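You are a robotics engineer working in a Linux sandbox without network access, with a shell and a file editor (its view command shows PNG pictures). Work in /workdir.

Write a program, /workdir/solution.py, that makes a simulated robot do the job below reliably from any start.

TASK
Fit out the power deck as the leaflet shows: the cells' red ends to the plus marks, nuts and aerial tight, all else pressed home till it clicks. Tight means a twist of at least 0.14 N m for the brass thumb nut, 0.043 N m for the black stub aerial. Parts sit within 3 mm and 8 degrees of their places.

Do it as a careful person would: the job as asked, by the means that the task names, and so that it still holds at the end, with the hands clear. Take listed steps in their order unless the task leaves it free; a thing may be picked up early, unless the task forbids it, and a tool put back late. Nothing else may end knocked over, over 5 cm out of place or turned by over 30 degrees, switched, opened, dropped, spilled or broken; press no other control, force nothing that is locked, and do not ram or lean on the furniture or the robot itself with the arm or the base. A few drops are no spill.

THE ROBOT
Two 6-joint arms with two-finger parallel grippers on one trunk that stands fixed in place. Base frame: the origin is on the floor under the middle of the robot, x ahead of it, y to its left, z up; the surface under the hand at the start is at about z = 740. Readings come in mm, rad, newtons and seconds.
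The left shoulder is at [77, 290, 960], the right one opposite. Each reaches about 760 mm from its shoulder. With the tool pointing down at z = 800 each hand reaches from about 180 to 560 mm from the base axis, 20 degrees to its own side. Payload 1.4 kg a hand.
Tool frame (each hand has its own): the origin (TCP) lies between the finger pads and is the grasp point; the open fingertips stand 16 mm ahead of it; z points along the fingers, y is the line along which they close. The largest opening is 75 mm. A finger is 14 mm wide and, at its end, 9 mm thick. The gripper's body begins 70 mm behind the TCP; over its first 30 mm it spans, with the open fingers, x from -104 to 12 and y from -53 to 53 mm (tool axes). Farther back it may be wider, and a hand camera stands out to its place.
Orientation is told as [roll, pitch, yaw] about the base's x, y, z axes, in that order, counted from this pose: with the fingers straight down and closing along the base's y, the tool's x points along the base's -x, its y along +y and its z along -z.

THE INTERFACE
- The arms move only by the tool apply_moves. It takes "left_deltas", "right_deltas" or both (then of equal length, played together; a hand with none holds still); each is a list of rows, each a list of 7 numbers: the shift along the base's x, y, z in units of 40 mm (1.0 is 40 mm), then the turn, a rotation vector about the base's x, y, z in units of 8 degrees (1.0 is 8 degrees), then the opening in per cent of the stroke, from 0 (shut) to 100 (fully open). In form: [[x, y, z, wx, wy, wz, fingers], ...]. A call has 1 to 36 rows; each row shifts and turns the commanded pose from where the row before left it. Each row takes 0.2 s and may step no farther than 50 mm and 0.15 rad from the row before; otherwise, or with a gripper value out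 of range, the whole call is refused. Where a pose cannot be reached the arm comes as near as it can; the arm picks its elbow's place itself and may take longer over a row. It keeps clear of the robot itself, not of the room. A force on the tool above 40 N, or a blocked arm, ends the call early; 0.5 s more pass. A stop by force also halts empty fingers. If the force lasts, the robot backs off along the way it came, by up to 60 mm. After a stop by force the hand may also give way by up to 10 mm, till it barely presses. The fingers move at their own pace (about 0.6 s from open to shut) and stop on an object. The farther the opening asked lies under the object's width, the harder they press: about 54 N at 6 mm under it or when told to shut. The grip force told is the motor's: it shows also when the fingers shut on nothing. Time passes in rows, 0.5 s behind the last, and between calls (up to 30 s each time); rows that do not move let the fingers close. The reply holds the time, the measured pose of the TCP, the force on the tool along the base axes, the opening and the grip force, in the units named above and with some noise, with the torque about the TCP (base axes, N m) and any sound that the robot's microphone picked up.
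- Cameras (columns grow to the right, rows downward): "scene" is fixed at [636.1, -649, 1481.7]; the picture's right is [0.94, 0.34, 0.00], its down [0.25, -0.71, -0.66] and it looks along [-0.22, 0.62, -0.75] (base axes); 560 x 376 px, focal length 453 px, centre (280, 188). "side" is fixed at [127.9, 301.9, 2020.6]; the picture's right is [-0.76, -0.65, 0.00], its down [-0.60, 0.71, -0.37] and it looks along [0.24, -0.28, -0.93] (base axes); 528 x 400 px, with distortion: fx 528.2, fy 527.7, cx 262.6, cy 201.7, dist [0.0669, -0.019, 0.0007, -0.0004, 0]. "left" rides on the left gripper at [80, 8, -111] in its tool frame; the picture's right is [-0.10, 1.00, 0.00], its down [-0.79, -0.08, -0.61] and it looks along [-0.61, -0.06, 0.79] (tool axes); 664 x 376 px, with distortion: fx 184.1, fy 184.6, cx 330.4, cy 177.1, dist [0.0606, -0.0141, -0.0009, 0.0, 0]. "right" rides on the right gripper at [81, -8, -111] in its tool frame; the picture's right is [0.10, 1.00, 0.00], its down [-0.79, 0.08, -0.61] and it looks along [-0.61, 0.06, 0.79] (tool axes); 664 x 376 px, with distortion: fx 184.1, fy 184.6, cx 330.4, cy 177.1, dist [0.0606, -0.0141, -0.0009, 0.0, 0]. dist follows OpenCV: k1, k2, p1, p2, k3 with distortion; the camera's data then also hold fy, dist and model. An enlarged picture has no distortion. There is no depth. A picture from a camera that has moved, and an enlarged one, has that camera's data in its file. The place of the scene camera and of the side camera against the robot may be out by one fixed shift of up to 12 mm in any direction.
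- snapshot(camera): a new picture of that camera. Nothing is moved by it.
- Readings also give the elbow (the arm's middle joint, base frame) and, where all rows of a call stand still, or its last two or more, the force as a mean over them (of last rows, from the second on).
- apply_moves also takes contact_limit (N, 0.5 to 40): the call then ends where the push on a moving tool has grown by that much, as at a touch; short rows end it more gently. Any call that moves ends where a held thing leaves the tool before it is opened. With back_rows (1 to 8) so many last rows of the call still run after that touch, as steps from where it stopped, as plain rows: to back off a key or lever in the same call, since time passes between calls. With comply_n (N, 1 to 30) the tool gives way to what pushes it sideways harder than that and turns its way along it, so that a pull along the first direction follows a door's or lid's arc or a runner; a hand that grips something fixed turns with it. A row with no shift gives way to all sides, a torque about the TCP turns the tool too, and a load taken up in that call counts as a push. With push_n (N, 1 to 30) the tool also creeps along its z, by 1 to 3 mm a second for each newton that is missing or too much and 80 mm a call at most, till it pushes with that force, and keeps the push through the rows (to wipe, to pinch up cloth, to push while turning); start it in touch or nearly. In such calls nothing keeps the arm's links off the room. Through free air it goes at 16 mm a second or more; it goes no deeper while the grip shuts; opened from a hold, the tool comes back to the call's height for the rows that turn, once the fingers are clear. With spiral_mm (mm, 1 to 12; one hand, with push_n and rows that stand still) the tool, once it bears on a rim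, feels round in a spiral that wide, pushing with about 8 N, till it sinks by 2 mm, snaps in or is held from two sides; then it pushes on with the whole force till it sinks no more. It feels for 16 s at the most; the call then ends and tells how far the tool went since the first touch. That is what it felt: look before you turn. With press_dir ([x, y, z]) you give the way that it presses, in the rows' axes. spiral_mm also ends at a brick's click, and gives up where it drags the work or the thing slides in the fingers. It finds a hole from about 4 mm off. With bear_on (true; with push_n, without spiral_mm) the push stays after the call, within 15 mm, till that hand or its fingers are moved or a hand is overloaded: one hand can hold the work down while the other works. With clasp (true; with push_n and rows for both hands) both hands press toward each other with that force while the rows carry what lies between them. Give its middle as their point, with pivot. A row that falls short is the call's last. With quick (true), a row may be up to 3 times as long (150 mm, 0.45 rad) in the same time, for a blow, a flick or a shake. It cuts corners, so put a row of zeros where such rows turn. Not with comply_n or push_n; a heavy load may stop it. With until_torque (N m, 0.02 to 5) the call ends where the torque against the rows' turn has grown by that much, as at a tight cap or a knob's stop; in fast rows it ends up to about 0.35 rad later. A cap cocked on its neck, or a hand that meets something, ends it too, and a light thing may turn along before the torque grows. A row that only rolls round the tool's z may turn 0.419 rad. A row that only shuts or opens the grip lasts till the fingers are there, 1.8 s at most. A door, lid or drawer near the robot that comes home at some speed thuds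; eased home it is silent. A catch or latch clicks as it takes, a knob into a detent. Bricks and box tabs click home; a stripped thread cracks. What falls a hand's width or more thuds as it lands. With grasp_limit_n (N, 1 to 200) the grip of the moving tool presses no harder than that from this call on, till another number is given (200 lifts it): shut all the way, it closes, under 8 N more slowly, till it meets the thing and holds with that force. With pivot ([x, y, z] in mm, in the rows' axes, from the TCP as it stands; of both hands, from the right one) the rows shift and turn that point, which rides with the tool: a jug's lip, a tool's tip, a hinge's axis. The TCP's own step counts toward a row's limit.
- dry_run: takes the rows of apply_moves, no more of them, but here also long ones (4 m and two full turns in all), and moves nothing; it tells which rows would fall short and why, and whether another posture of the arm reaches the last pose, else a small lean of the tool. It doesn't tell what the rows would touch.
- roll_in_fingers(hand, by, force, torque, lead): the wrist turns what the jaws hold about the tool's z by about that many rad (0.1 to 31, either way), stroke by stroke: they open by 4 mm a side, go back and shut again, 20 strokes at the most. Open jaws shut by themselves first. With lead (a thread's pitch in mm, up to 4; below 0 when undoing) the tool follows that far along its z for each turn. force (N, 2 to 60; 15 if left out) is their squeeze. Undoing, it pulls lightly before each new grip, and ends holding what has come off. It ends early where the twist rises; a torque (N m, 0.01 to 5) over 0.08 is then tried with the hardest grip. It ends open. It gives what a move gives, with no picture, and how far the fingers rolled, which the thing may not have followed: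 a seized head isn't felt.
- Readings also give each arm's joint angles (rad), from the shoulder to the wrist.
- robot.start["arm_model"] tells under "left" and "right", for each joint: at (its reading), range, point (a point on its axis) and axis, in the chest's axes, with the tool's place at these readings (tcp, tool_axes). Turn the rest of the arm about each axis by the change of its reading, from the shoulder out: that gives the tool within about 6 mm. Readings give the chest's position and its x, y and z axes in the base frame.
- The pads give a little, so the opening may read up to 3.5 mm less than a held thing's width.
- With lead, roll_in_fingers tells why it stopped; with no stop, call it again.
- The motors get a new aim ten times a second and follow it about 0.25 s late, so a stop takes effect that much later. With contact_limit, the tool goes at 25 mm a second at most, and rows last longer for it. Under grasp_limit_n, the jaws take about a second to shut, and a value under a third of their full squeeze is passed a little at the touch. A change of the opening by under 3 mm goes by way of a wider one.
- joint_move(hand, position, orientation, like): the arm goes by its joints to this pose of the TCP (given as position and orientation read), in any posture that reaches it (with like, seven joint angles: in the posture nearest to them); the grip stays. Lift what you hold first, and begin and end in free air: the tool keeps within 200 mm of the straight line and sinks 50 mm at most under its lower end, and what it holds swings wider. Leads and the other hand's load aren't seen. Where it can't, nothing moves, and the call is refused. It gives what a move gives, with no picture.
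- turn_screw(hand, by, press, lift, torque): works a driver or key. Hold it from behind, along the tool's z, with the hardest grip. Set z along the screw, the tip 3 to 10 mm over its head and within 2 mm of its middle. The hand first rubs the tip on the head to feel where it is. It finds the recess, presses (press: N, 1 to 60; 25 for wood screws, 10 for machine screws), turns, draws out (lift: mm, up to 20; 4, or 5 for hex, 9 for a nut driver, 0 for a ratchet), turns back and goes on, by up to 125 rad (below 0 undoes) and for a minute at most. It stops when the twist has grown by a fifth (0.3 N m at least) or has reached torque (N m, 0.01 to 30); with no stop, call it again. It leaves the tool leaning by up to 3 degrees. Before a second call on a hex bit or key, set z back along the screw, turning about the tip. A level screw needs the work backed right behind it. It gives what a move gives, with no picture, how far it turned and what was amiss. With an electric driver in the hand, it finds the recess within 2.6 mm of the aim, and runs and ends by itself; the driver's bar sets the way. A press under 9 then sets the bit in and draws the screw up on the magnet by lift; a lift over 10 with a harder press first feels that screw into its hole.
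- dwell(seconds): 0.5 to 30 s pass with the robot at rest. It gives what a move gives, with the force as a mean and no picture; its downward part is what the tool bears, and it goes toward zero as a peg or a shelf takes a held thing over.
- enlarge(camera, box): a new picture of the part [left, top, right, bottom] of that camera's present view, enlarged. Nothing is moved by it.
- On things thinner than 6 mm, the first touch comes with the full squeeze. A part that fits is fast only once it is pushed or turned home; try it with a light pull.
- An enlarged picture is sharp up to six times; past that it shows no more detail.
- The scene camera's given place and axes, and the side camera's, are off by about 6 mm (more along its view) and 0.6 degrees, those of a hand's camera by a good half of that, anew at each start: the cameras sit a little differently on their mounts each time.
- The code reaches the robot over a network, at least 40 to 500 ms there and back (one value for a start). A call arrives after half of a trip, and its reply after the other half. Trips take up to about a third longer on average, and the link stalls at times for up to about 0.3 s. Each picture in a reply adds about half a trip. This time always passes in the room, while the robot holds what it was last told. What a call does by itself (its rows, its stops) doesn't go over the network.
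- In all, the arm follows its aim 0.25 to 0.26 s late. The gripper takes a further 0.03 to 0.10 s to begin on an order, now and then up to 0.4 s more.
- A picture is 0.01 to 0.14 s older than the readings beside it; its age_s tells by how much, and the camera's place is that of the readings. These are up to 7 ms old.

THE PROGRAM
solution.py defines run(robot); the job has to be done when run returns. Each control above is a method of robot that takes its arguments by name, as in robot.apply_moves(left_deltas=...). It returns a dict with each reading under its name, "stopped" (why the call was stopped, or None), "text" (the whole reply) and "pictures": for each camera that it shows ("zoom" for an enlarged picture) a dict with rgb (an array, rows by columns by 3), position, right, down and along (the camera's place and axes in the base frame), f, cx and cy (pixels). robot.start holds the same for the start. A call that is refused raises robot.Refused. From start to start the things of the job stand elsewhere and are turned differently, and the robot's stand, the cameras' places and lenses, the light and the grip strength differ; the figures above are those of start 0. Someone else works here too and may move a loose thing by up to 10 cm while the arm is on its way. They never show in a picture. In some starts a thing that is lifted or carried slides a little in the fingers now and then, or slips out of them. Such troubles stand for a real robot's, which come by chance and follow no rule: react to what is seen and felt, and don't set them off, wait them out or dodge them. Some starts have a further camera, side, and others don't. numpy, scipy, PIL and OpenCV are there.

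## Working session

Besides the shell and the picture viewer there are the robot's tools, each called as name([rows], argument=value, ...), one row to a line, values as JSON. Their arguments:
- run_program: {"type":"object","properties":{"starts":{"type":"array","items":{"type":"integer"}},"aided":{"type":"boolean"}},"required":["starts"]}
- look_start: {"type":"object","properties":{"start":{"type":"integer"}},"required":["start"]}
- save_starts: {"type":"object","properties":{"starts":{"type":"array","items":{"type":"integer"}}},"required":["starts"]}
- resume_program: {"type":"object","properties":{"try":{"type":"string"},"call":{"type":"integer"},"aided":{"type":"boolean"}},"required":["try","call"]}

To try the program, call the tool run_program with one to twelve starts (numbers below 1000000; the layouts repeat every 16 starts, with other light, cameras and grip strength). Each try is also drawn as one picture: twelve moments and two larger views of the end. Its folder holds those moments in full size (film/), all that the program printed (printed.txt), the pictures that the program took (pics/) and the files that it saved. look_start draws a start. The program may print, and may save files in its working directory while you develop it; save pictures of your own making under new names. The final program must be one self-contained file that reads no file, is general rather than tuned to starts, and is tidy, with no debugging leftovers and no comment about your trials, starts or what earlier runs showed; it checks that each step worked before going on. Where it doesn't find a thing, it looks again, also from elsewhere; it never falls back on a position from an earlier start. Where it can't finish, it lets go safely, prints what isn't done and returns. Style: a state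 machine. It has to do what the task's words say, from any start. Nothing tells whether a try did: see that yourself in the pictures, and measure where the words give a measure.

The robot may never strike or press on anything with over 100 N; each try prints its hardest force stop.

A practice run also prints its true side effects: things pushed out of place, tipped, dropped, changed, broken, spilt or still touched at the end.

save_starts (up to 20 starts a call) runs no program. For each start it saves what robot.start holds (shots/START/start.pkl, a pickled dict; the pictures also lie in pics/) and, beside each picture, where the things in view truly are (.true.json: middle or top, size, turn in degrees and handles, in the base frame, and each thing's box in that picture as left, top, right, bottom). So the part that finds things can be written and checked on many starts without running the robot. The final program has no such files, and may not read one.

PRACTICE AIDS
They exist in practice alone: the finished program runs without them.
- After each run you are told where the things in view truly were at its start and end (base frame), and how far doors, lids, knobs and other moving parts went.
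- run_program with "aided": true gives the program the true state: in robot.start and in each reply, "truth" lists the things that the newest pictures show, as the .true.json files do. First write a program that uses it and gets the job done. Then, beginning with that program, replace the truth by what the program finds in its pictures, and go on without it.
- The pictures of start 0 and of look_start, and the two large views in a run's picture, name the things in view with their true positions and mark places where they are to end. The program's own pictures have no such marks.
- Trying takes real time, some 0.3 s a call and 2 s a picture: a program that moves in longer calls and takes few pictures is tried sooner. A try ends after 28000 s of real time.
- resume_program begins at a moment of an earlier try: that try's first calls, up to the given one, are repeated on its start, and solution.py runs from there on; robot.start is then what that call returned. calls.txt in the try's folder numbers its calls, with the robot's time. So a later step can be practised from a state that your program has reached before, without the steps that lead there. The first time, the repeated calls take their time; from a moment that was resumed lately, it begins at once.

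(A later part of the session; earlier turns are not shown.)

run_program(starts=[1019,1037,1054,1071,1088,1105,1122,1139,1156,1173,1191,1208], aided=false)

```text
start 1019: the program ran to its end; ended at 1848 s after 943 calls; force stops 0; side effects: none; picture: runs/030_start1019/film.png
truly, at the start (base frame, mm): green main board middle [448.0, 207.0, 755.0], turned -82.0 degrees; brass thumb nut middle [232.0, -158.0, 749.0], turned 78.0 degrees; brass thumb nut middle [528.0, 125.0, 749.0], turned 84.0 degrees; teal round cell middle [265.0, 166.0, 749.0], turned 88.0 degrees; teal round cell middle [287.0, 246.0, 749.0], turned -161.0 degrees; orange cell clamp middle [588.0, -295.0, 745.0], turned -57.0 degrees; finned motor driver middle [550.0, -207.0, 750.0], turned 170.0 degrees; finned motor driver middle [420.0, -284.0, 750.0], turned -79.0 degrees; green charger module middle [280.0, -219.0, 748.0], turned 136.0 degrees; red fuse middle [353.0, -203.0, 743.0], turned -129.0 degrees; blue fuse middle [426.0, 67.0, 743.0], turned 76.0 degrees; black relay middle [558.0, -50.0, 752.0], turned 64.0 degrees; grey radio receiver middle [522.0, 187.0, 750.0], turned -143.0 degrees; black stub aerial middle [395.0, -222.0, 771.0], turned 159.0 degrees; yellow arming link middle [561.0, -90.0, 756.0], turned -29.0 degrees; cream power deck middle [330.0, -10.0, 761.0], turned -90.0 degrees
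truly, at the end (base frame, mm): green main board middle [349.0, -57.0, 762.0], turned -91.0 degrees; brass thumb nut middle [330.0, -108.0, 768.0], turned -121.0 degrees; brass thumb nut middle [330.0, -4.0, 768.0], turned 102.0 degrees; teal round cell middle [313.0, 56.0, 762.0], turned -91.0 degrees; teal round cell middle [347.0, 56.0, 763.0], turned -91.0 degrees; orange cell clamp middle [330.0, 78.0, 778.0], turned -90.0 degrees; finned motor driver middle [363.0, -43.0, 769.0], turned -91.0 degrees; finned motor driver middle [363.0, -13.0, 769.0], turned -91.0 degrees; green charger module middle [362.0, -83.0, 767.0], turned -91.0 degrees; red fuse middle [333.0, -30.0, 769.0], turned -91.0 degrees; blue fuse middle [333.0, -52.0, 769.0], turned 89.0 degrees; black relay middle [331.0, -78.0, 771.0], turned 89.0 degrees; grey radio receiver middle [297.0, -40.0, 760.0], turned -92.0 degrees; black stub aerial middle [297.0, -49.0, 795.0], turned 168.0 degrees; yellow arming link middle [297.0, -84.0, 766.0], turned 89.0 degrees; black mudguard middle [275.0, -405.0, 750.0], turned -88.0 degrees
board: in place
thumb nut: tight at 0.29 N m
thumb nut: tight at 0.29 N m
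trouble: a part slipped out of the fingers
trouble: a part slipped out of the fingers
cell: clicked home
cell: clicked home
clamp: clicked home
charger: clicked home
driver: clicked home
driver: clicked home
blue fuse: clicked home
red fuse: clicked home
relay: clicked home
receiver: clicked home
arming link: clicked home
aerial: tight at 0.16 N m
receiver: clicked home
The power deck is fitted out.

start 1037: the program ran to its end; ended at 1841 s after 947 calls; force stops 0; side effects: none; picture: runs/030_start1037/film.png
truly, at the start (base frame, mm): green main board middle [556.0, 197.0, 755.0], turned -90.0 degrees; brass thumb nut middle [462.0, 45.0, 749.0], turned -105.0 degrees; brass thumb nut middle [459.0, 277.0, 749.0], turned -142.0 degrees; teal round cell middle [603.0, -107.0, 749.0], turned 82.0 degrees; teal round cell middle [485.0, -133.0, 749.0], turned -102.0 degrees; orange cell clamp middle [527.0, -217.0, 745.0], turned -88.0 degrees; finned motor driver middle [406.0, -268.0, 750.0], turned 26.0 degrees; finned motor driver middle [320.0, -243.0, 750.0], turned 149.0 degrees; green charger module middle [369.0, -139.0, 748.0], turned 9.0 degrees; red fuse middle [354.0, 289.0, 743.0], turned -163.0 degrees; blue fuse middle [584.0, 306.0, 743.0], turned 152.0 degrees; black relay middle [399.0, -204.0, 752.0], turned -167.0 degrees; grey radio receiver middle [450.0, 196.0, 750.0], turned -61.0 degrees; black stub aerial middle [521.0, -70.0, 771.0], turned 144.0 degrees; yellow arming link middle [280.0, -45.0, 756.0], turned -126.0 degrees; pickup rear right wheel middle [352.0, -494.0, 766.0], turned to 0.0 degrees (shut 0.0, open 360.0)
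truly, at the end (base frame, mm): green main board middle [399.0, -6.0, 762.0], turned -90.0 degrees; brass thumb nut middle [380.0, 46.0, 768.0], turned 120.0 degrees; brass thumb nut middle [380.0, -58.0, 768.0], turned 77.0 degrees; teal round cell middle [397.0, 106.0, 762.0], turned -90.0 degrees; teal round cell middle [363.0, 106.0, 763.0], turned -90.0 degrees; orange cell clamp middle [380.0, 128.0, 778.0], turned -90.0 degrees; finned motor driver middle [414.0, 38.0, 769.0], turned 90.0 degrees; finned motor driver middle [414.0, 8.0, 769.0], turned 90.0 degrees; green charger module middle [413.0, -32.0, 767.0], turned -90.0 degrees; red fuse middle [384.0, 20.0, 768.0], turned 90.0 degrees; blue fuse middle [383.0, -2.0, 769.0], turned 89.0 degrees; black relay middle [382.0, -28.0, 771.0], turned -91.0 degrees; grey radio receiver middle [347.0, 10.0, 760.0], turned -92.0 degrees; black stub aerial middle [347.0, 1.0, 795.0], turned -84.0 degrees; yellow arming link middle [347.0, -34.0, 766.0], turned -90.0 degrees; pickup rear right wheel middle [352.0, -494.0, 766.0], turned to 0.0 degrees (shut 0.0, open 360.0)
truly, parts that move: pickup rear right wheel turns from 0 (shut) to 360 (open) degrees: 0 at the start, 0 to 0 on the way, 0 at the end
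board: in place
thumb nut: tight at 0.36 N m
thumb nut: tight at 0.33 N m
cell: clicked home
cell: clicked home
clamp: clicked home
charger: clicked home
driver: clicked home
driver: clicked home
blue fuse: clicked home
red fuse: clicked home
relay: clicked home
receiver: clicked home
arming link: clicked home
aerial: tight at 0.14 N m
receiver: clicked home
The power deck is fitted out.

start 1054: the program ran to its end; ended at 1753 s after 911 calls; force stops 0; side effects: none; picture: runs/030_start1054/film.png
truly, at the start (base frame, mm): green main board middle [527.0, 151.0, 755.0], turned -101.0 degrees; brass thumb nut middle [342.0, 290.0, 749.0], turned -79.0 degrees; brass thumb nut middle [647.0, 239.0, 749.0], turned 72.0 degrees; teal round cell middle [366.0, -216.0, 749.0], turned -142.0 degrees; teal round cell middle [499.0, -58.0, 757.0], turned 74.0 degrees; orange cell clamp middle [583.0, 20.0, 745.0], turned -18.0 degrees; finned motor driver middle [643.0, -13.0, 750.0], turned 105.0 degrees; finned motor driver middle [471.0, -159.0, 750.0], turned -129.0 degrees; green charger module middle [294.0, -82.0, 748.0], turned -48.0 degrees; red fuse middle [590.0, 286.0, 743.0], turned 92.0 degrees; blue fuse middle [358.0, 233.0, 743.0], turned -18.0 degrees; black relay middle [557.0, -110.0, 752.0], turned -85.0 degrees; grey radio receiver middle [302.0, 188.0, 750.0], turned 70.0 degrees; black stub aerial middle [441.0, -256.0, 771.0], turned -175.0 degrees; yellow arming link middle [290.0, -231.0, 756.0], turned -153.0 degrees; cream power deck middle [380.0, 40.0, 761.0], turned -90.0 degrees
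truly, at the end (base frame, mm): green main board middle [399.0, -6.0, 762.0], turned -90.0 degrees; brass thumb nut middle [380.0, 46.0, 768.0], turned -78.0 degrees; brass thumb nut middle [380.0, -58.0, 768.0], turned -48.0 degrees; teal round cell middle [363.0, 106.0, 762.0], turned -90.0 degrees; teal round cell middle [397.0, 106.0, 763.0], turned -90.0 degrees; orange cell clamp middle [380.0, 128.0, 778.0], turned -90.0 degrees; finned motor driver middle [413.0, 38.0, 769.0], turned 89.0 degrees; finned motor driver middle [413.0, 8.0, 769.0], turned -91.0 degrees; green charger module middle [412.0, -33.0, 767.0], turned -90.0 degrees; red fuse middle [383.0, 20.0, 769.0], turned 89.0 degrees; blue fuse middle [382.0, -2.0, 770.0], turned 90.0 degrees; black relay middle [381.0, -28.0, 771.0], turned 89.0 degrees; grey radio receiver middle [347.0, 10.0, 760.0], turned -92.0 degrees; black stub aerial middle [347.0, 1.0, 795.0], turned -44.0 degrees; yellow arming link middle [347.0, -34.0, 766.0], turned -90.0 degrees; pickup rear right wheel middle [352.0, -494.0, 766.0], turned to 0.0 degrees (shut 0.0, open 360.0)
truly, parts that move: pickup rear right wheel turns from 0 (shut) to 360 (open) degrees: 0 at the start, 0 to 0 on the way, 0 at the end
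board: in place
thumb nut: tight at 0.34 N m
thumb nut: tight at 0.29 N m
cell: clicked home
cell: clicked home
clamp: clicked home
charger: clicked home
driver: clicked home
driver: clicked home
blue fuse: clicked home
trouble: a part slipped out of the fingers
red fuse: clicked home
relay: clicked home
receiver: clicked home
arming link: clicked home
aerial: tight at 0.13 N m
receiver: clicked home
The power deck is fitted out.

start 1071: the program ran to its end; ended at 1626 s after 825 calls; force stops 0; side effects: none; picture: runs/030_start1071/film.png
truly, at the start (base frame, mm): green main board middle [402.0, 209.0, 755.0], turned -85.0 degrees; brass thumb nut middle [319.0, 165.0, 749.0], turned 16.0 degrees; brass thumb nut middle [272.0, 229.0, 749.0], turned -51.0 degrees; teal round cell middle [449.0, 105.0, 749.0], turned -1.0 degrees; teal round cell middle [426.0, -81.0, 749.0], turned 82.0 degrees; orange cell clamp middle [363.0, -296.0, 745.0], turned -6.0 degrees; finned motor driver middle [242.0, 16.0, 750.0], turned 108.0 degrees; finned motor driver middle [260.0, 122.0, 750.0], turned -87.0 degrees; green charger module middle [386.0, -205.0, 748.0], turned -160.0 degrees; red fuse middle [677.0, -209.0, 743.0], turned 173.0 degrees; blue fuse middle [519.0, 125.0, 743.0], turned -172.0 degrees; black relay middle [336.0, -206.0, 752.0], turned 142.0 degrees; grey radio receiver middle [490.0, 241.0, 750.0], turned 31.0 degrees; black stub aerial middle [571.0, -214.0, 771.0], turned 176.0 degrees; yellow arming link middle [464.0, -132.0, 756.0], turned -74.0 degrees; black mudguard middle [275.0, -405.0, 750.0], turned -88.0 degrees
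truly, at the end (base frame, mm): green main board middle [349.0, -56.0, 762.0], turned -90.0 degrees; brass thumb nut middle [330.0, -108.0, 768.0], turned -164.0 degrees; brass thumb nut middle [330.0, -4.0, 768.0], turned -83.0 degrees; teal round cell middle [347.0, 56.0, 763.0], turned -90.0 degrees; teal round cell middle [313.0, 56.0, 763.0], turned -90.0 degrees; orange cell clamp middle [330.0, 78.0, 778.0], turned -90.0 degrees; finned motor driver middle [363.0, -42.0, 769.0], turned 89.0 degrees; finned motor driver middle [363.0, -12.0, 769.0], turned -91.0 degrees; green charger module middle [362.0, -82.0, 767.0], turned -90.0 degrees; red fuse middle [333.0, -30.0, 769.0], turned -90.0 degrees; blue fuse middle [333.0, -52.0, 769.0], turned 89.0 degrees; black relay middle [331.0, -78.0, 772.0], turned -90.0 degrees; grey radio receiver middle [297.0, -40.0, 760.0], turned -92.0 degrees; black stub aerial middle [297.0, -49.0, 795.0], turned 99.0 degrees; yellow arming link middle [297.0, -84.0, 766.0], turned 89.0 degrees; black mudguard middle [275.0, -405.0, 750.0], turned -88.0 degrees
board: in place
thumb nut: tight at 0.39 N m
thumb nut: tight at 0.30 N m
cell: clicked home
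cell: clicked home
clamp: clicked home
charger: clicked home
driver: clicked home
driver: clicked home
blue fuse: clicked home
red fuse: clicked home
relay: clicked home
receiver: clicked home
arming link: clicked home
aerial: tight at 0.14 N m
receiver: clicked home
The power deck is fitted out.

start 1088: the program ran to its end; ended at 2119 s after 1080 calls; force stops 0; side effects: none; picture: runs/030_start1088/film.png
truly, at the start (base frame, mm): green main board middle [574.0, 109.0, 755.0], turned -115.0 degrees; brass thumb nut middle [280.0, 40.0, 749.0], turned 147.0 degrees; brass thumb nut middle [630.0, -28.0, 749.0], turned -55.0 degrees; teal round cell middle [340.0, 194.0, 749.0], turned -130.0 degrees; teal round cell middle [302.0, 99.0, 749.0], turned 29.0 degrees; orange cell clamp middle [425.0, -345.0, 745.0], turned -14.0 degrees; finned motor driver middle [478.0, -135.0, 750.0], turned 5.0 degrees; finned motor driver middle [474.0, -82.0, 750.0], turned 122.0 degrees; green charger module middle [400.0, -246.0, 748.0], turned -98.0 degrees; red fuse middle [289.0, -14.0, 743.0], turned 155.0 degrees; blue fuse middle [360.0, -195.0, 745.0], turned 90.0 degrees; black relay middle [551.0, -357.0, 752.0], turned -170.0 degrees; grey radio receiver middle [454.0, 120.0, 750.0], turned 119.0 degrees; black stub aerial middle [625.0, -290.0, 771.0], turned 174.0 degrees; yellow arming link middle [283.0, -142.0, 756.0], turned -74.0 degrees; cream power deck middle [380.0, -60.0, 761.0], turned -90.0 degrees
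truly, at the end (base frame, mm): green main board middle [399.0, -106.0, 762.0], turned -90.0 degrees; brass thumb nut middle [380.0, -158.0, 768.0], turned 40.0 degrees; brass thumb nut middle [380.0, -54.0, 768.0], turned -147.0 degrees; teal round cell middle [363.0, 6.0, 762.0], turned -90.0 degrees; teal round cell middle [397.0, 6.0, 763.0], turned -90.0 degrees; orange cell clamp middle [380.0, 28.0, 778.0], turned -90.0 degrees; finned motor driver middle [413.0, -92.0, 769.0], turned 90.0 degrees; finned motor driver middle [413.0, -62.0, 769.0], turned 90.0 degrees; green charger module middle [413.0, -132.0, 767.0], turned -89.0 degrees; red fuse middle [383.0, -80.0, 769.0], turned -90.0 degrees; blue fuse middle [383.0, -102.0, 768.0], turned -90.0 degrees; black relay middle [382.0, -128.0, 772.0], turned -90.0 degrees; grey radio receiver middle [347.0, -90.0, 760.0], turned -92.0 degrees; black stub aerial middle [347.0, -99.0, 795.0], turned -127.0 degrees; yellow arming link middle [347.0, -134.0, 766.0], turned 90.0 degrees; black mudguard middle [325.0, -455.0, 750.0], turned -88.0 degrees
board: in place
thumb nut: tight at 0.33 N m
thumb nut: tight at 0.35 N m
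cell: clicked home
cell: clicked home
clamp: clicked home
charger: clicked home
driver: clicked home
driver: clicked home
blue fuse: in place
blue fuse: in place
driver: in place
driver: clicked home
red fuse: clicked home
relay: clicked home
receiver: clicked home
arming link: clicked home
aerial: tight at 0.13 N m
receiver: clicked home
The power deck is fitted out.

start 1105: the program ran to its end; ended at 1786 s after 877 calls; force stops 0; side effects: none; picture: runs/030_start1105/film.png
truly, at the start (base frame, mm): green main board middle [544.0, 176.0, 755.0], turned -102.0 degrees; brass thumb nut middle [454.0, 242.0, 749.0], turned 72.0 degrees; brass thumb nut middle [465.0, 160.0, 749.0], turned -177.0 degrees; teal round cell middle [500.0, -106.0, 749.0], turned -164.0 degrees; teal round cell middle [569.0, 36.0, 757.0], turned -97.0 degrees; orange cell clamp middle [468.0, -219.0, 745.0], turned -65.0 degrees; finned motor driver middle [353.0, -177.0, 750.0], turned 135.0 degrees; finned motor driver middle [306.0, -110.0, 750.0], turned 84.0 degrees; green charger module middle [519.0, -278.0, 748.0], turned -168.0 degrees; red fuse middle [276.0, -68.0, 743.0], turned 78.0 degrees; blue fuse middle [555.0, -229.0, 743.0], turned 15.0 degrees; black relay middle [286.0, 23.0, 752.0], turned 64.0 degrees; grey radio receiver middle [284.0, 133.0, 750.0], turned 62.0 degrees; black stub aerial middle [596.0, -137.0, 771.0], turned 145.0 degrees; yellow arming link middle [586.0, -91.0, 756.0], turned 125.0 degrees; pickup rear right wheel middle [352.0, -494.0, 766.0], turned to 0.0 degrees (shut 0.0, open 360.0)
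truly, at the end (base frame, mm): green main board middle [399.0, -6.0, 762.0], turned -90.0 degrees; brass thumb nut middle [380.0, 46.0, 768.0], turned 68.0 degrees; brass thumb nut middle [380.0, -58.0, 768.0], turned 155.0 degrees; teal round cell middle [363.0, 106.0, 762.0], turned -90.0 degrees; teal round cell middle [397.0, 106.0, 762.0], turned -89.0 degrees; orange cell clamp middle [380.0, 128.0, 778.0], turned -90.0 degrees; finned motor driver middle [413.0, 8.0, 769.0], turned 90.0 degrees; finned motor driver middle [413.0, 38.0, 769.0], turned 90.0 degrees; green charger module middle [413.0, -32.0, 767.0], turned -91.0 degrees; red fuse middle [383.0, 20.0, 769.0], turned 90.0 degrees; blue fuse middle [383.0, -1.0, 769.0], turned 90.0 degrees; black relay middle [382.0, -27.0, 772.0], turned 90.0 degrees; grey radio receiver middle [347.0, 10.0, 760.0], turned -92.0 degrees; black stub aerial middle [347.0, 1.0, 795.0], turned -33.0 degrees; yellow arming link middle [347.0, -34.0, 766.0], turned 90.0 degrees; pickup rear right wheel middle [352.0, -494.0, 766.0], turned to 0.0 degrees (shut 0.0, open 360.0)
truly, parts that move: pickup rear right wheel turns from 0 (shut) to 360 (open) degrees: 0 at the start, 0 to 0 on the way, 0 at the end
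board: in place
thumb nut: tight at 0.31 N m
thumb nut: tight at 0.37 N m
cell: clicked home
cell: clicked home
clamp: clicked home
charger: clicked home
driver: clicked home
driver: clicked home
blue fuse: clicked home
red fuse: clicked home
relay: clicked home
receiver: clicked home
arming link: clicked home
aerial: tight at 0.19 N m
receiver: clicked home
The power deck is fitted out.

start 1122: the program ran to its end; ended at 2096 s after 922 calls; force stops 0; side effects: none; picture: runs/030_start1122/film.png
truly, at the start (base frame, mm): green main board middle [553.0, 234.0, 755.0], turned -94.0 degrees; brass thumb nut middle [289.0, 199.0, 749.0], turned -152.0 degrees; brass thumb nut middle [412.0, 217.0, 749.0], turned 126.0 degrees; teal round cell middle [487.0, -123.0, 749.0], turned -58.0 degrees; teal round cell middle [486.0, 178.0, 749.0], turned -102.0 degrees; orange cell clamp middle [697.0, -243.0, 745.0], turned 129.0 degrees; finned motor driver middle [264.0, -29.0, 750.0], turned -113.0 degrees; finned motor driver middle [471.0, 43.0, 750.0], turned -75.0 degrees; green charger module middle [282.0, -96.0, 748.0], turned 91.0 degrees; red fuse middle [345.0, 269.0, 743.0], turned -82.0 degrees; blue fuse middle [391.0, -113.0, 743.0], turned -26.0 degrees; black relay middle [283.0, 34.0, 752.0], turned 180.0 degrees; grey radio receiver middle [396.0, 274.0, 750.0], turned 104.0 degrees; black stub aerial middle [591.0, -83.0, 771.0], turned 148.0 degrees; yellow arming link middle [389.0, -209.0, 756.0], turned -55.0 degrees; black mudguard middle [325.0, -355.0, 750.0], turned -88.0 degrees
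truly, at the end (base frame, mm): green main board middle [399.0, -6.0, 762.0], turned -90.0 degrees; brass thumb nut middle [380.0, -58.0, 768.0], turned 176.0 degrees; brass thumb nut middle [380.0, 46.0, 768.0], turned -32.0 degrees; teal round cell middle [397.0, 106.0, 763.0], turned -90.0 degrees; teal round cell middle [363.0, 106.0, 762.0], turned -90.0 degrees; orange cell clamp middle [380.0, 128.0, 778.0], turned 90.0 degrees; finned motor driver middle [413.0, 38.0, 769.0], turned -90.0 degrees; finned motor driver middle [413.0, 8.0, 769.0], turned -90.0 degrees; green charger module middle [413.0, -32.0, 767.0], turned -90.0 degrees; red fuse middle [383.0, 20.0, 769.0], turned 90.0 degrees; blue fuse middle [383.0, -2.0, 768.0], turned 90.0 degrees; black relay middle [382.0, -27.0, 772.0], turned -91.0 degrees; grey radio receiver middle [347.0, 10.0, 760.0], turned -92.0 degrees; black stub aerial middle [347.0, 1.0, 795.0], turned -31.0 degrees; yellow arming link middle [347.0, -34.0, 766.0], turned 89.0 degrees; pickup rear right wheel middle [352.0, -494.0, 766.0], turned to 0.0 degrees (shut 0.0, open 360.0)
truly, parts that move: pickup rear right wheel turns from 0 (shut) to 360 (open) degrees: 0 at the start, 0 to 0 on the way, 0 at the end
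board: in place
thumb nut: tight at 0.33 N m
thumb nut: tight at 0.30 N m
cell: clicked home
cell: clicked home
clamp: clicked home
charger: clicked home
driver: clicked home
driver: clicked home
blue fuse: clicked home
red fuse: clicked home
relay: clicked home
receiver: clicked home
arming link: clicked home
aerial: tight at 0.17 N m
receiver: clicked home
The power deck is fitted out.

start 1139: the program ran to its end; ended at 1746 s after 958 calls; force stops 0; side effects: none; picture: runs/030_start1139/film.png
truly, at the start (base frame, mm): green main board middle [505.0, 181.0, 755.0], turned -86.0 degrees; brass thumb nut middle [218.0, 82.0, 749.0], turned 26.0 degrees; brass thumb nut middle [567.0, 0.0, 749.0], turned -50.0 degrees; teal round cell middle [251.0, 202.0, 749.0], turned 69.0 degrees; teal round cell middle [343.0, 189.0, 749.0], turned 100.0 degrees; orange cell clamp middle [568.0, -310.0, 745.0], turned -58.0 degrees; finned motor driver middle [531.0, -181.0, 750.0], turned -93.0 degrees; finned motor driver middle [463.0, -328.0, 750.0], turned 107.0 degrees; green charger module middle [343.0, -208.0, 748.0], turned -140.0 degrees; red fuse middle [275.0, -260.0, 743.0], turned -60.0 degrees; blue fuse middle [443.0, -172.0, 743.0], turned -101.0 degrees; black relay middle [428.0, 84.0, 752.0], turned 143.0 degrees; grey radio receiver middle [408.0, 177.0, 750.0], turned -106.0 degrees; black stub aerial middle [595.0, -117.0, 771.0], turned -169.0 degrees; yellow arming link middle [423.0, -10.0, 756.0], turned -72.0 degrees; cream power deck middle [330.0, -10.0, 761.0], turned -90.0 degrees
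truly, at the end (base frame, mm): green main board middle [349.0, -57.0, 762.0], turned -91.0 degrees; brass thumb nut middle [330.0, -108.0, 768.0], turned 43.0 degrees; brass thumb nut middle [330.0, -4.0, 768.0], turned -44.0 degrees; teal round cell middle [313.0, 56.0, 763.0], turned -90.0 degrees; teal round cell middle [347.0, 56.0, 763.0], turned -90.0 degrees; orange cell clamp middle [330.0, 78.0, 778.0], turned -90.0 degrees; finned motor driver middle [363.0, -43.0, 769.0], turned -90.0 degrees; finned motor driver middle [363.0, -13.0, 769.0], turned 89.0 degrees; green charger module middle [362.0, -83.0, 767.0], turned -91.0 degrees; red fuse middle [333.0, -30.0, 769.0], turned -91.0 degrees; blue fuse middle [333.0, -52.0, 768.0], turned -91.0 degrees; black relay middle [331.0, -79.0, 772.0], turned 89.0 degrees; grey radio receiver middle [297.0, -40.0, 760.0], turned -92.0 degrees; black stub aerial middle [297.0, -49.0, 795.0], turned -154.0 degrees; yellow arming link middle [297.0, -84.0, 766.0], turned -91.0 degrees; black mudguard middle [275.0, -405.0, 750.0], turned -88.0 degrees
board: in place
thumb nut: tight at 0.35 N m
thumb nut: tight at 0.34 N m
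cell: clicked home
cell: clicked home
clamp: clicked home
charger: clicked home
driver: clicked home
driver: clicked home
blue fuse: in place
blue fuse: in place
driver: clicked home
red fuse: clicked home
relay: clicked home
receiver: clicked home
arming link: clicked home
aerial: tight at 0.15 N m
receiver: clicked home
The power deck is fitted out.

start 1156: the program ran to its end; ended at 2240 s after 909 calls; force stops 0; side effects: none; picture: runs/030_start1156/film.png
truly, at the start (base frame, mm): green main board middle [484.0, 146.0, 755.0], turned -95.0 degrees; brass thumb nut middle [310.0, 152.0, 749.0], turned -113.0 degrees; brass thumb nut middle [397.0, 208.0, 749.0], turned -12.0 degrees; teal round cell middle [564.0, -22.0, 749.0], turned 90.0 degrees; teal round cell middle [577.0, 214.0, 749.0], turned 121.0 degrees; orange cell clamp middle [430.0, -310.0, 745.0], turned -82.0 degrees; finned motor driver middle [218.0, -23.0, 750.0], turned -17.0 degrees; finned motor driver middle [467.0, -209.0, 750.0], turned -37.0 degrees; green charger module middle [388.0, -194.0, 748.0], turned -147.0 degrees; red fuse middle [422.0, -44.0, 743.0], turned -12.0 degrees; blue fuse middle [590.0, -301.0, 743.0], turned -144.0 degrees; black relay middle [245.0, -204.0, 752.0], turned -175.0 degrees; grey radio receiver middle [420.0, 94.0, 750.0], turned 91.0 degrees; black stub aerial middle [589.0, -186.0, 771.0], turned 164.0 degrees; yellow arming link middle [430.0, -107.0, 756.0], turned 41.0 degrees; cream power deck middle [330.0, -10.0, 761.0], turned -90.0 degrees
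truly, at the end (base frame, mm): green main board middle [349.0, -56.0, 762.0], turned -91.0 degrees; brass thumb nut middle [330.0, -4.0, 768.0], turned -128.0 degrees; brass thumb nut middle [330.0, -108.0, 768.0], turned 164.0 degrees; teal round cell middle [347.0, 56.0, 763.0], turned -90.0 degrees; teal round cell middle [313.0, 56.0, 763.0], turned -90.0 degrees; orange cell clamp middle [330.0, 78.0, 778.0], turned -90.0 degrees; finned motor driver middle [363.0, -43.0, 769.0], turned -91.0 degrees; finned motor driver middle [363.0, -13.0, 769.0], turned -90.0 degrees; green charger module middle [363.0, -83.0, 767.0], turned -91.0 degrees; red fuse middle [333.0, -30.0, 769.0], turned 89.0 degrees; blue fuse middle [333.0, -52.0, 769.0], turned -91.0 degrees; black relay middle [332.0, -78.0, 771.0], turned -91.0 degrees; grey radio receiver middle [297.0, -40.0, 760.0], turned -92.0 degrees; black stub aerial middle [297.0, -49.0, 795.0], turned 164.0 degrees; yellow arming link middle [297.0, -84.0, 766.0], turned 89.0 degrees; black mudguard middle [275.0, -405.0, 750.0], turned -88.0 degrees
board: in place
thumb nut: tight at 0.33 N m
thumb nut: tight at 0.38 N m
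cell: clicked home
cell: clicked home
clamp: clicked home
charger: clicked home
driver: clicked home
driver: clicked home
blue fuse: clicked home
red fuse: clicked home
relay: clicked home
receiver: clicked home
arming link: clicked home
aerial: tight at 0.16 N m
receiver: clicked home
The power deck is fitted out.

start 1173: the program ran to its end; ended at 1724 s after 937 calls; force stops 0; side effects: none; picture: runs/030_start1173/film.png
truly, at the start (base frame, mm): green main board middle [591.0, 189.0, 755.0], turned -103.0 degrees; brass thumb nut middle [394.0, 212.0, 749.0], turned -27.0 degrees; brass thumb nut middle [645.0, 38.0, 749.0], turned -102.0 degrees; teal round cell middle [474.0, -123.0, 749.0], turned -96.0 degrees; teal round cell middle [290.0, 59.0, 749.0], turned -76.0 degrees; orange cell clamp middle [404.0, -213.0, 745.0], turned 166.0 degrees; finned motor driver middle [466.0, -26.0, 750.0], turned 167.0 degrees; finned motor driver middle [610.0, -224.0, 750.0], turned -137.0 degrees; green charger module middle [316.0, -124.0, 748.0], turned -4.0 degrees; red fuse middle [544.0, -259.0, 743.0], turned -61.0 degrees; blue fuse middle [496.0, 145.0, 743.0], turned -130.0 degrees; black relay middle [289.0, 123.0, 752.0], turned 117.0 degrees; grey radio receiver middle [346.0, 273.0, 750.0], turned 32.0 degrees; black stub aerial middle [561.0, -152.0, 771.0], turned 161.0 degrees; yellow arming link middle [652.0, -56.0, 756.0], turned -117.0 degrees; cream power deck middle [380.0, 40.0, 761.0], turned -90.0 degrees
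truly, at the end (base frame, mm): green main board middle [399.0, -6.0, 762.0], turned -90.0 degrees; brass thumb nut middle [380.0, 46.0, 768.0], turned 132.0 degrees; brass thumb nut middle [380.0, -58.0, 768.0], turned 126.0 degrees; teal round cell middle [397.0, 106.0, 763.0], turned -90.0 degrees; teal round cell middle [363.0, 106.0, 763.0], turned -90.0 degrees; orange cell clamp middle [380.0, 128.0, 778.0], turned -90.0 degrees; finned motor driver middle [413.0, 8.0, 769.0], turned 89.0 degrees; finned motor driver middle [414.0, 38.0, 769.0], turned -90.0 degrees; green charger module middle [413.0, -33.0, 767.0], turned -91.0 degrees; red fuse middle [383.0, 20.0, 770.0], turned -90.0 degrees; blue fuse middle [383.0, -2.0, 769.0], turned 90.0 degrees; black relay middle [382.0, -28.0, 771.0], turned 90.0 degrees; grey radio receiver middle [347.0, 10.0, 760.0], turned -92.0 degrees; black stub aerial middle [347.0, 1.0, 795.0], turned 85.0 degrees; yellow arming link middle [347.0, -34.0, 766.0], turned -91.0 degrees; pickup rear right wheel middle [352.0, -494.0, 766.0], turned to 0.0 degrees (shut 0.0, open 360.0)
truly, parts that move: pickup rear right wheel turns from 0 (shut) to 360 (open) degrees: 0 at the start, 0 to 0 on the way, 0 at the end
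board: in place
thumb nut: tight at 0.32 N m
thumb nut: tight at 0.37 N m
cell: clicked home
cell: clicked home
clamp: clicked home
charger: clicked home
driver: clicked home
driver: clicked home
blue fuse: clicked home
red fuse: clicked home
relay: clicked home
receiver: clicked home
arming link: clicked home
aerial: tight at 0.14 N m
receiver: clicked home
The power deck is fitted out.

start 1191: the program ran to its end; ended at 1888 s after 939 calls; force stops 0; side effects: none; picture: runs/030_start1191/film.png
truly, at the start (base frame, mm): green main board middle [529.0, 237.0, 755.0], turned -88.0 degrees; brass thumb nut middle [614.0, 165.0, 749.0], turned -110.0 degrees; brass thumb nut middle [276.0, -68.0, 749.0], turned 169.0 degrees; teal round cell middle [408.0, 273.0, 749.0], turned -172.0 degrees; teal round cell middle [472.0, 5.0, 749.0], turned -125.0 degrees; orange cell clamp middle [466.0, -152.0, 745.0], turned -105.0 degrees; finned motor driver middle [309.0, 194.0, 750.0], turned -125.0 degrees; finned motor driver middle [494.0, 142.0, 750.0], turned 48.0 degrees; green charger module middle [610.0, 110.0, 748.0], turned 63.0 degrees; red fuse middle [509.0, -268.0, 743.0], turned 58.0 degrees; blue fuse middle [619.0, -281.0, 743.0], turned -4.0 degrees; black relay middle [599.0, -55.0, 752.0], turned -11.0 degrees; grey radio receiver middle [365.0, 225.0, 750.0], turned 18.0 degrees; black stub aerial middle [551.0, -116.0, 771.0], turned -156.0 degrees; yellow arming link middle [262.0, 78.0, 756.0], turned -175.0 degrees; black mudguard middle [325.0, -355.0, 750.0], turned -88.0 degrees
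truly, at the end (base frame, mm): green main board middle [398.0, -6.0, 762.0], turned -90.0 degrees; brass thumb nut middle [380.0, 46.0, 768.0], turned -31.0 degrees; brass thumb nut middle [380.0, -58.0, 768.0], turned -180.0 degrees; teal round cell middle [363.0, 106.0, 763.0], turned -90.0 degrees; teal round cell middle [397.0, 106.0, 762.0], turned -90.0 degrees; orange cell clamp middle [380.0, 128.0, 778.0], turned -90.0 degrees; finned motor driver middle [412.0, 38.0, 769.0], turned -90.0 degrees; finned motor driver middle [412.0, 8.0, 769.0], turned 90.0 degrees; green charger module middle [412.0, -32.0, 767.0], turned -90.0 degrees; red fuse middle [382.0, 20.0, 769.0], turned 90.0 degrees; blue fuse middle [382.0, -2.0, 769.0], turned 90.0 degrees; black relay middle [381.0, -28.0, 771.0], turned 88.0 degrees; grey radio receiver middle [347.0, 10.0, 760.0], turned -92.0 degrees; black stub aerial middle [346.0, 1.0, 795.0], turned 110.0 degrees; yellow arming link middle [347.0, -34.0, 766.0], turned -90.0 degrees; pickup rear right wheel middle [352.0, -494.0, 766.0], turned to 0.0 degrees (shut 0.0, open 360.0)
truly, parts that move: pickup rear right wheel turns from 0 (shut) to 360 (open) degrees: 0 at the start, 0 to 0 on the way, 0 at the end
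board: in place
thumb nut: tight at 0.32 N m
thumb nut: tight at 0.33 N m
cell: clicked home
cell: clicked home
clamp: clicked home
charger: clicked home
driver: clicked home
driver: clicked home
blue fuse: clicked home
red fuse: clicked home
relay: clicked home
receiver: clicked home
arming link: clicked home
aerial: tight at 0.12 N m
receiver: clicked home
The power deck is fitted out.

start 1208: the program ran to its end; ended at 1818 s after 886 calls; force stops 0; side effects: none; picture: runs/030_start1208/film.png
truly, at the start (base frame, mm): green main board middle [486.0, 244.0, 755.0], turned -93.0 degrees; brass thumb nut middle [574.0, 181.0, 749.0], turned -65.0 degrees; brass thumb nut middle [384.0, 241.0, 749.0], turned -169.0 degrees; teal round cell middle [286.0, 48.0, 749.0], turned 77.0 degrees; teal round cell middle [514.0, -71.0, 749.0], turned -67.0 degrees; orange cell clamp middle [529.0, -261.0, 745.0], turned 79.0 degrees; finned motor driver middle [529.0, -171.0, 750.0], turned 112.0 degrees; finned motor driver middle [338.0, -157.0, 750.0], turned -96.0 degrees; green charger module middle [490.0, 142.0, 748.0], turned -45.0 degrees; red fuse middle [310.0, 244.0, 743.0], turned -137.0 degrees; blue fuse middle [285.0, -17.0, 743.0], turned -158.0 degrees; black relay middle [382.0, -212.0, 752.0], turned 91.0 degrees; grey radio receiver middle [626.0, 75.0, 750.0], turned -93.0 degrees; black stub aerial middle [448.0, -215.0, 771.0], turned -170.0 degrees; yellow arming link middle [461.0, -122.0, 756.0], turned 86.0 degrees; pickup rear right wheel middle [352.0, -494.0, 766.0], turned to 0.0 degrees (shut 0.0, open 360.0)
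truly, at the end (base frame, mm): green main board middle [399.0, -6.0, 762.0], turned -91.0 degrees; brass thumb nut middle [380.0, 46.0, 768.0], turned 86.0 degrees; brass thumb nut middle [380.0, -58.0, 768.0], turned 45.0 degrees; teal round cell middle [397.0, 106.0, 763.0], turned -91.0 degrees; teal round cell middle [363.0, 106.0, 762.0], turned -90.0 degrees; orange cell clamp middle [380.0, 128.0, 778.0], turned 90.0 degrees; finned motor driver middle [413.0, 38.0, 769.0], turned 89.0 degrees; finned motor driver middle [413.0, 8.0, 769.0], turned -91.0 degrees; green charger module middle [413.0, -33.0, 767.0], turned -91.0 degrees; red fuse middle [383.0, 20.0, 769.0], turned 89.0 degrees; blue fuse middle [383.0, -2.0, 769.0], turned 89.0 degrees; black relay middle [382.0, -28.0, 771.0], turned -91.0 degrees; grey radio receiver middle [347.0, 10.0, 760.0], turned -92.0 degrees; black stub aerial middle [347.0, 1.0, 795.0], turned -148.0 degrees; yellow arming link middle [347.0, -34.0, 766.0], turned 89.0 degrees; pickup rear right wheel middle [352.0, -494.0, 766.0], turned to 0.0 degrees (shut 0.0, open 360.0)
truly, parts that move: pickup rear right wheel turns from 0 (shut) to 360 (open) degrees: 0 at the start, 0 to 0 on the way, 0 at the end
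board: in place
thumb nut: tight at 0.33 N m
thumb nut: tight at 0.32 N m
cell: clicked home
cell: clicked home
clamp: clicked home
charger: clicked home
driver: clicked home
driver: clicked home
blue fuse: clicked home
red fuse: clicked home
relay: clicked home
receiver: clicked home
arming link: clicked home
aerial: tight at 0.14 N m
receiver: clicked home
The power deck is fitted out.
```

```bash
cd /workdir; cmp solution.py old/solution_030.py && echo same; ls runs/030_start1088 runs/030_start1088/film; head -c 1200 runs/030_start1088/calls.txt; echo; for s in 1088 1139 1019 1054; do echo == $s; grep -ciE 'click' runs/030_start$s/calls.txt; grep -iE 'click|pop|thud|crack|left the' runs/030_start$s/calls.txt | cut -c1-200 | head -40; done; sed -n '/^class Ear/,/^class [A-DF-Z]/p' solution.py | head -60
```

```text
same
runs/030_start1088:
calls.txt
film
film.png
pics
printed.txt
solution.py

runs/030_start1088/film:
00_0s.png
01_66s.png
02_115s.png
03_210s.png
04_354s.png
05_500s.png
06_767s.png
07_1014s.png
08_1253s.png
09_1543s.png
10_1806s.png
11_2119s.png
1 0.1 s enlarge
2 2.5 s enlarge
3 7.4 s apply_moves
4 7.6 s enlarge
5 9.0 s apply_moves
6 9.2 s enlarge
7 14.8 s apply_moves
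8 18.1 s apply_moves
9 18.3 s enlarge
10 25.1 s apply_moves
11 25.3 s enlarge
12 33.0 s apply_moves
13 33.1 s enlarge
14 41.5 s apply_moves
15 41.7 s enlarge
16 51.1 s apply_moves
17 53.4 s apply_moves
18 53.5 s enlarge
19 58.6 s apply_moves
20 58.8 s enlarge
21 66.0 s apply_moves
22 66.2 s enlarge
23 72.0 s apply_moves
24 72.2 s enlarge
25 73.4 s apply_moves
26 73.6 s enlarge
27 75.0 s apply_moves
28 75.2 s enlarge
29 81.4 s apply_moves
30 87.1 s apply_moves
31 87.2 s enlarge
32 96.0 s apply_moves
33 96.2 s enlarge
34 104.8 s apply_moves
35 106.9 s apply_moves
36 107.0 s enlarge
37 115.4 s apply_moves
38 115.5 s enlarge
39 122.4 s apply_moves
40 122.6 s enlarge
41 126.1 s apply_moves
42 126.3 s enlarge
43 130.7 s apply_moves
44 130.9 s enlarge
45 135.2 s apply_moves
46 135.4 s enlarge
47 147.5 s apply_moves
48 147.7 s enlarge
49 154.5 s apply_moves
50 154.6 s enlarge
51 161.1 s apply_moves
52 165.0 s apply_moves
53 165.2 s enlarge
54 172.9 s apply_moves
55 176.5 s apply_moves
56 176.6 s enlarge
57 183.8 s apply_moves
58 188.6 s apply_moves
59 188.8 s enlarge
== 1088
0
== 1139
0
== 1019
0
== 1054
0
class Ear:
    """Keeps count of the clicks of parts going home and the pops of parts coming loose, and notes where the last pop was."""

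    def __init__(self):
        self.clicks = self.pops = self.last_click = 0
        self.popped_at = None

    def hear(self, sounds, place):
        for sound in sounds.split(', '):
            if sound in ('snap', 'click'):
                self.last_click = self.clicks = self.clicks + 1
            elif sound == 'pop':
                self.last_click, self.pops, self.popped_at = 0, self.pops + 1, place


class Hand:
```

View /workdir/runs/030_start1088/film.png

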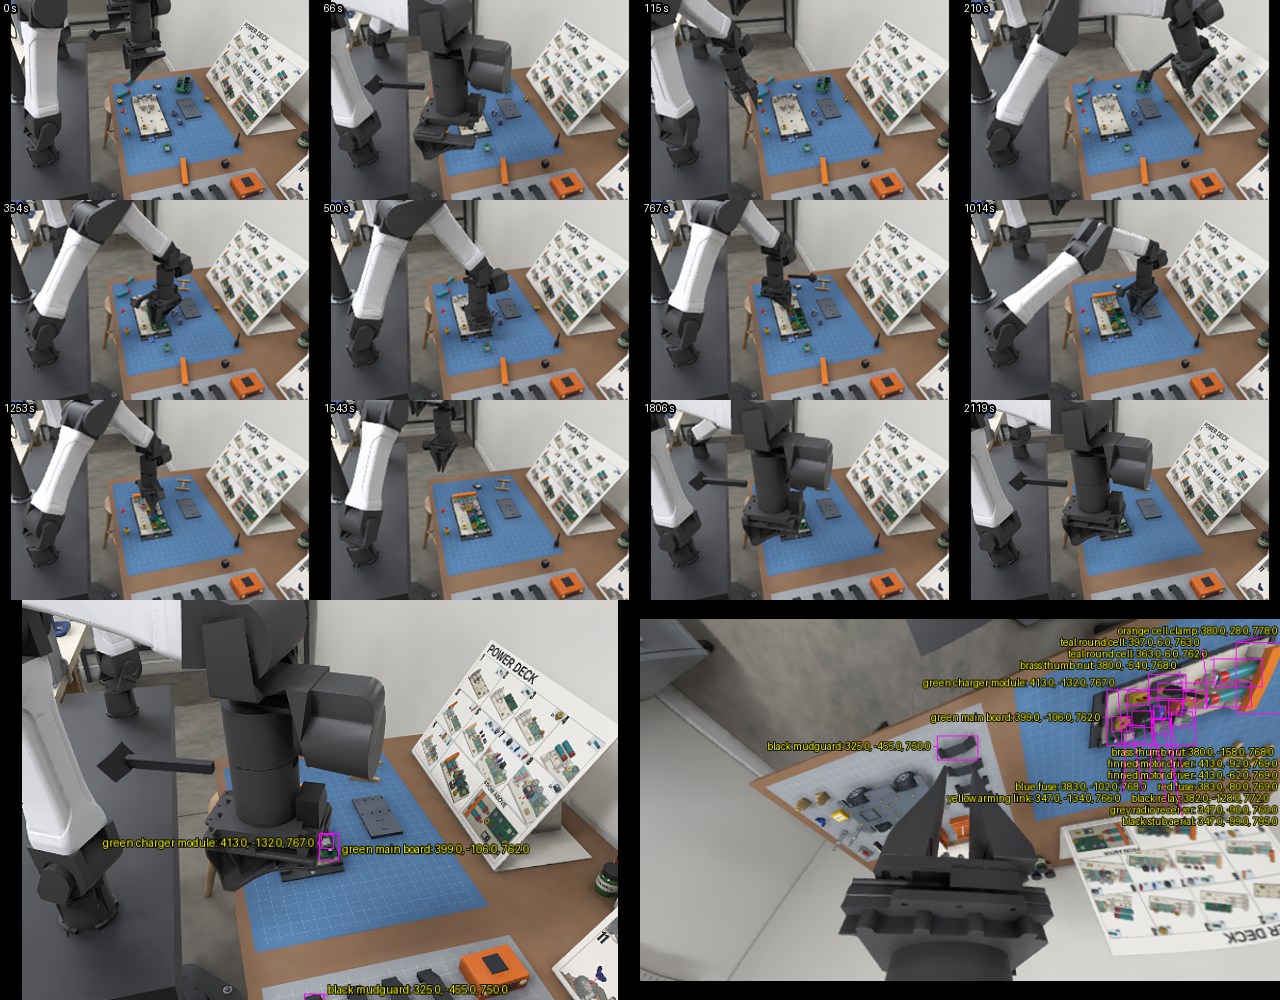

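View /workdir/runs/030_start1139/film.png

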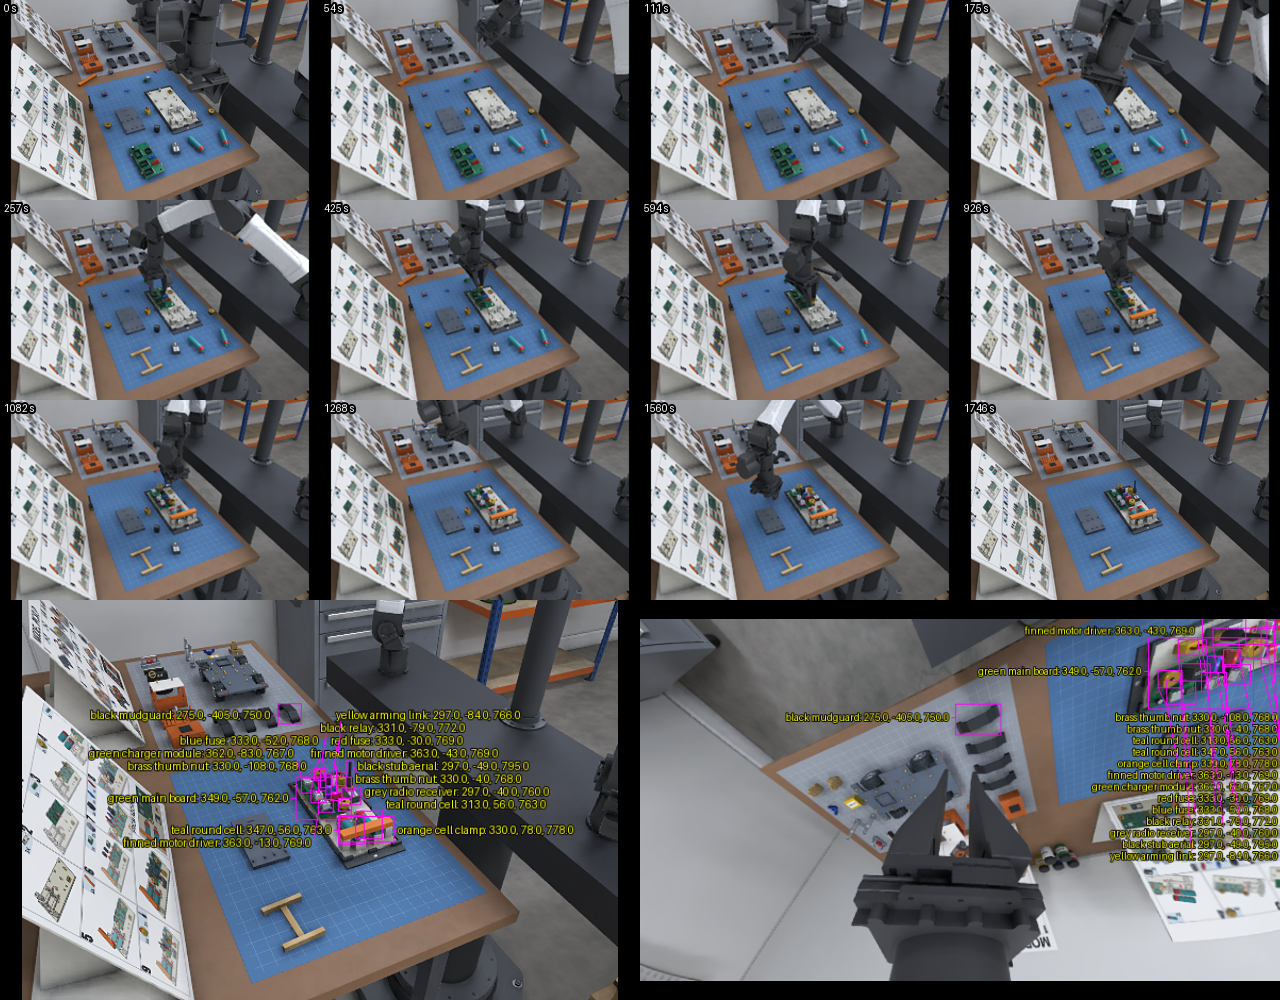

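```bash
cd /workdir; cmp solution.py runs/030_start1208/solution.py && echo "same as tried"; grep -nE '^(import|from) ' solution.py; grep -nE 'open\(|\.load\(|imread|imwrite|\.save\(|truth|pickle|\blog\(|# dev|TODO|debug' solution.py; grep -niE '(#|""").*(trial|earlier run|start [0-9]|practice|tuned)' solution.py; grep -n 'print(' solution.py; head -20 solution.py
```

```text
same as tried
7:import functools
8:import itertools
9:import math
11:import cv2
12:import numpy as np
13:from scipy import ndimage, spatial
14:from scipy.spatial.transform import Rotation
2892:        print(f'{move.seat.kind.name}: {outcome}')
2929:        print(f'trouble: {trouble}')
2973:        print(f'Stopped: {job.failure}. Not fitted:', ', '.join(seat.kind.name for seat in job.empty_seats))
2975:        print('The power deck is fitted out.')
"""Fit out the power deck with two arms, guided by the cameras on their hands.

The arms first learn their own errors from pictures of the deck. Then each part is found, gripped, measured between the
fingers, lowered into its seat and pressed or screwed home, in the leaflet's order. The state machine is the class Job.
"""

import functools
import itertools
import math

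import cv2
import numpy as np
from scipy import ndimage, spatial
from scipy.spatial.transform import Rotation

# ---------------------------------------------------------------------------
# Geometry: poses are 4 x 4 matrices, lengths are in mm, angles in rad
# ---------------------------------------------------------------------------

TABLE_Z = 740.0
```

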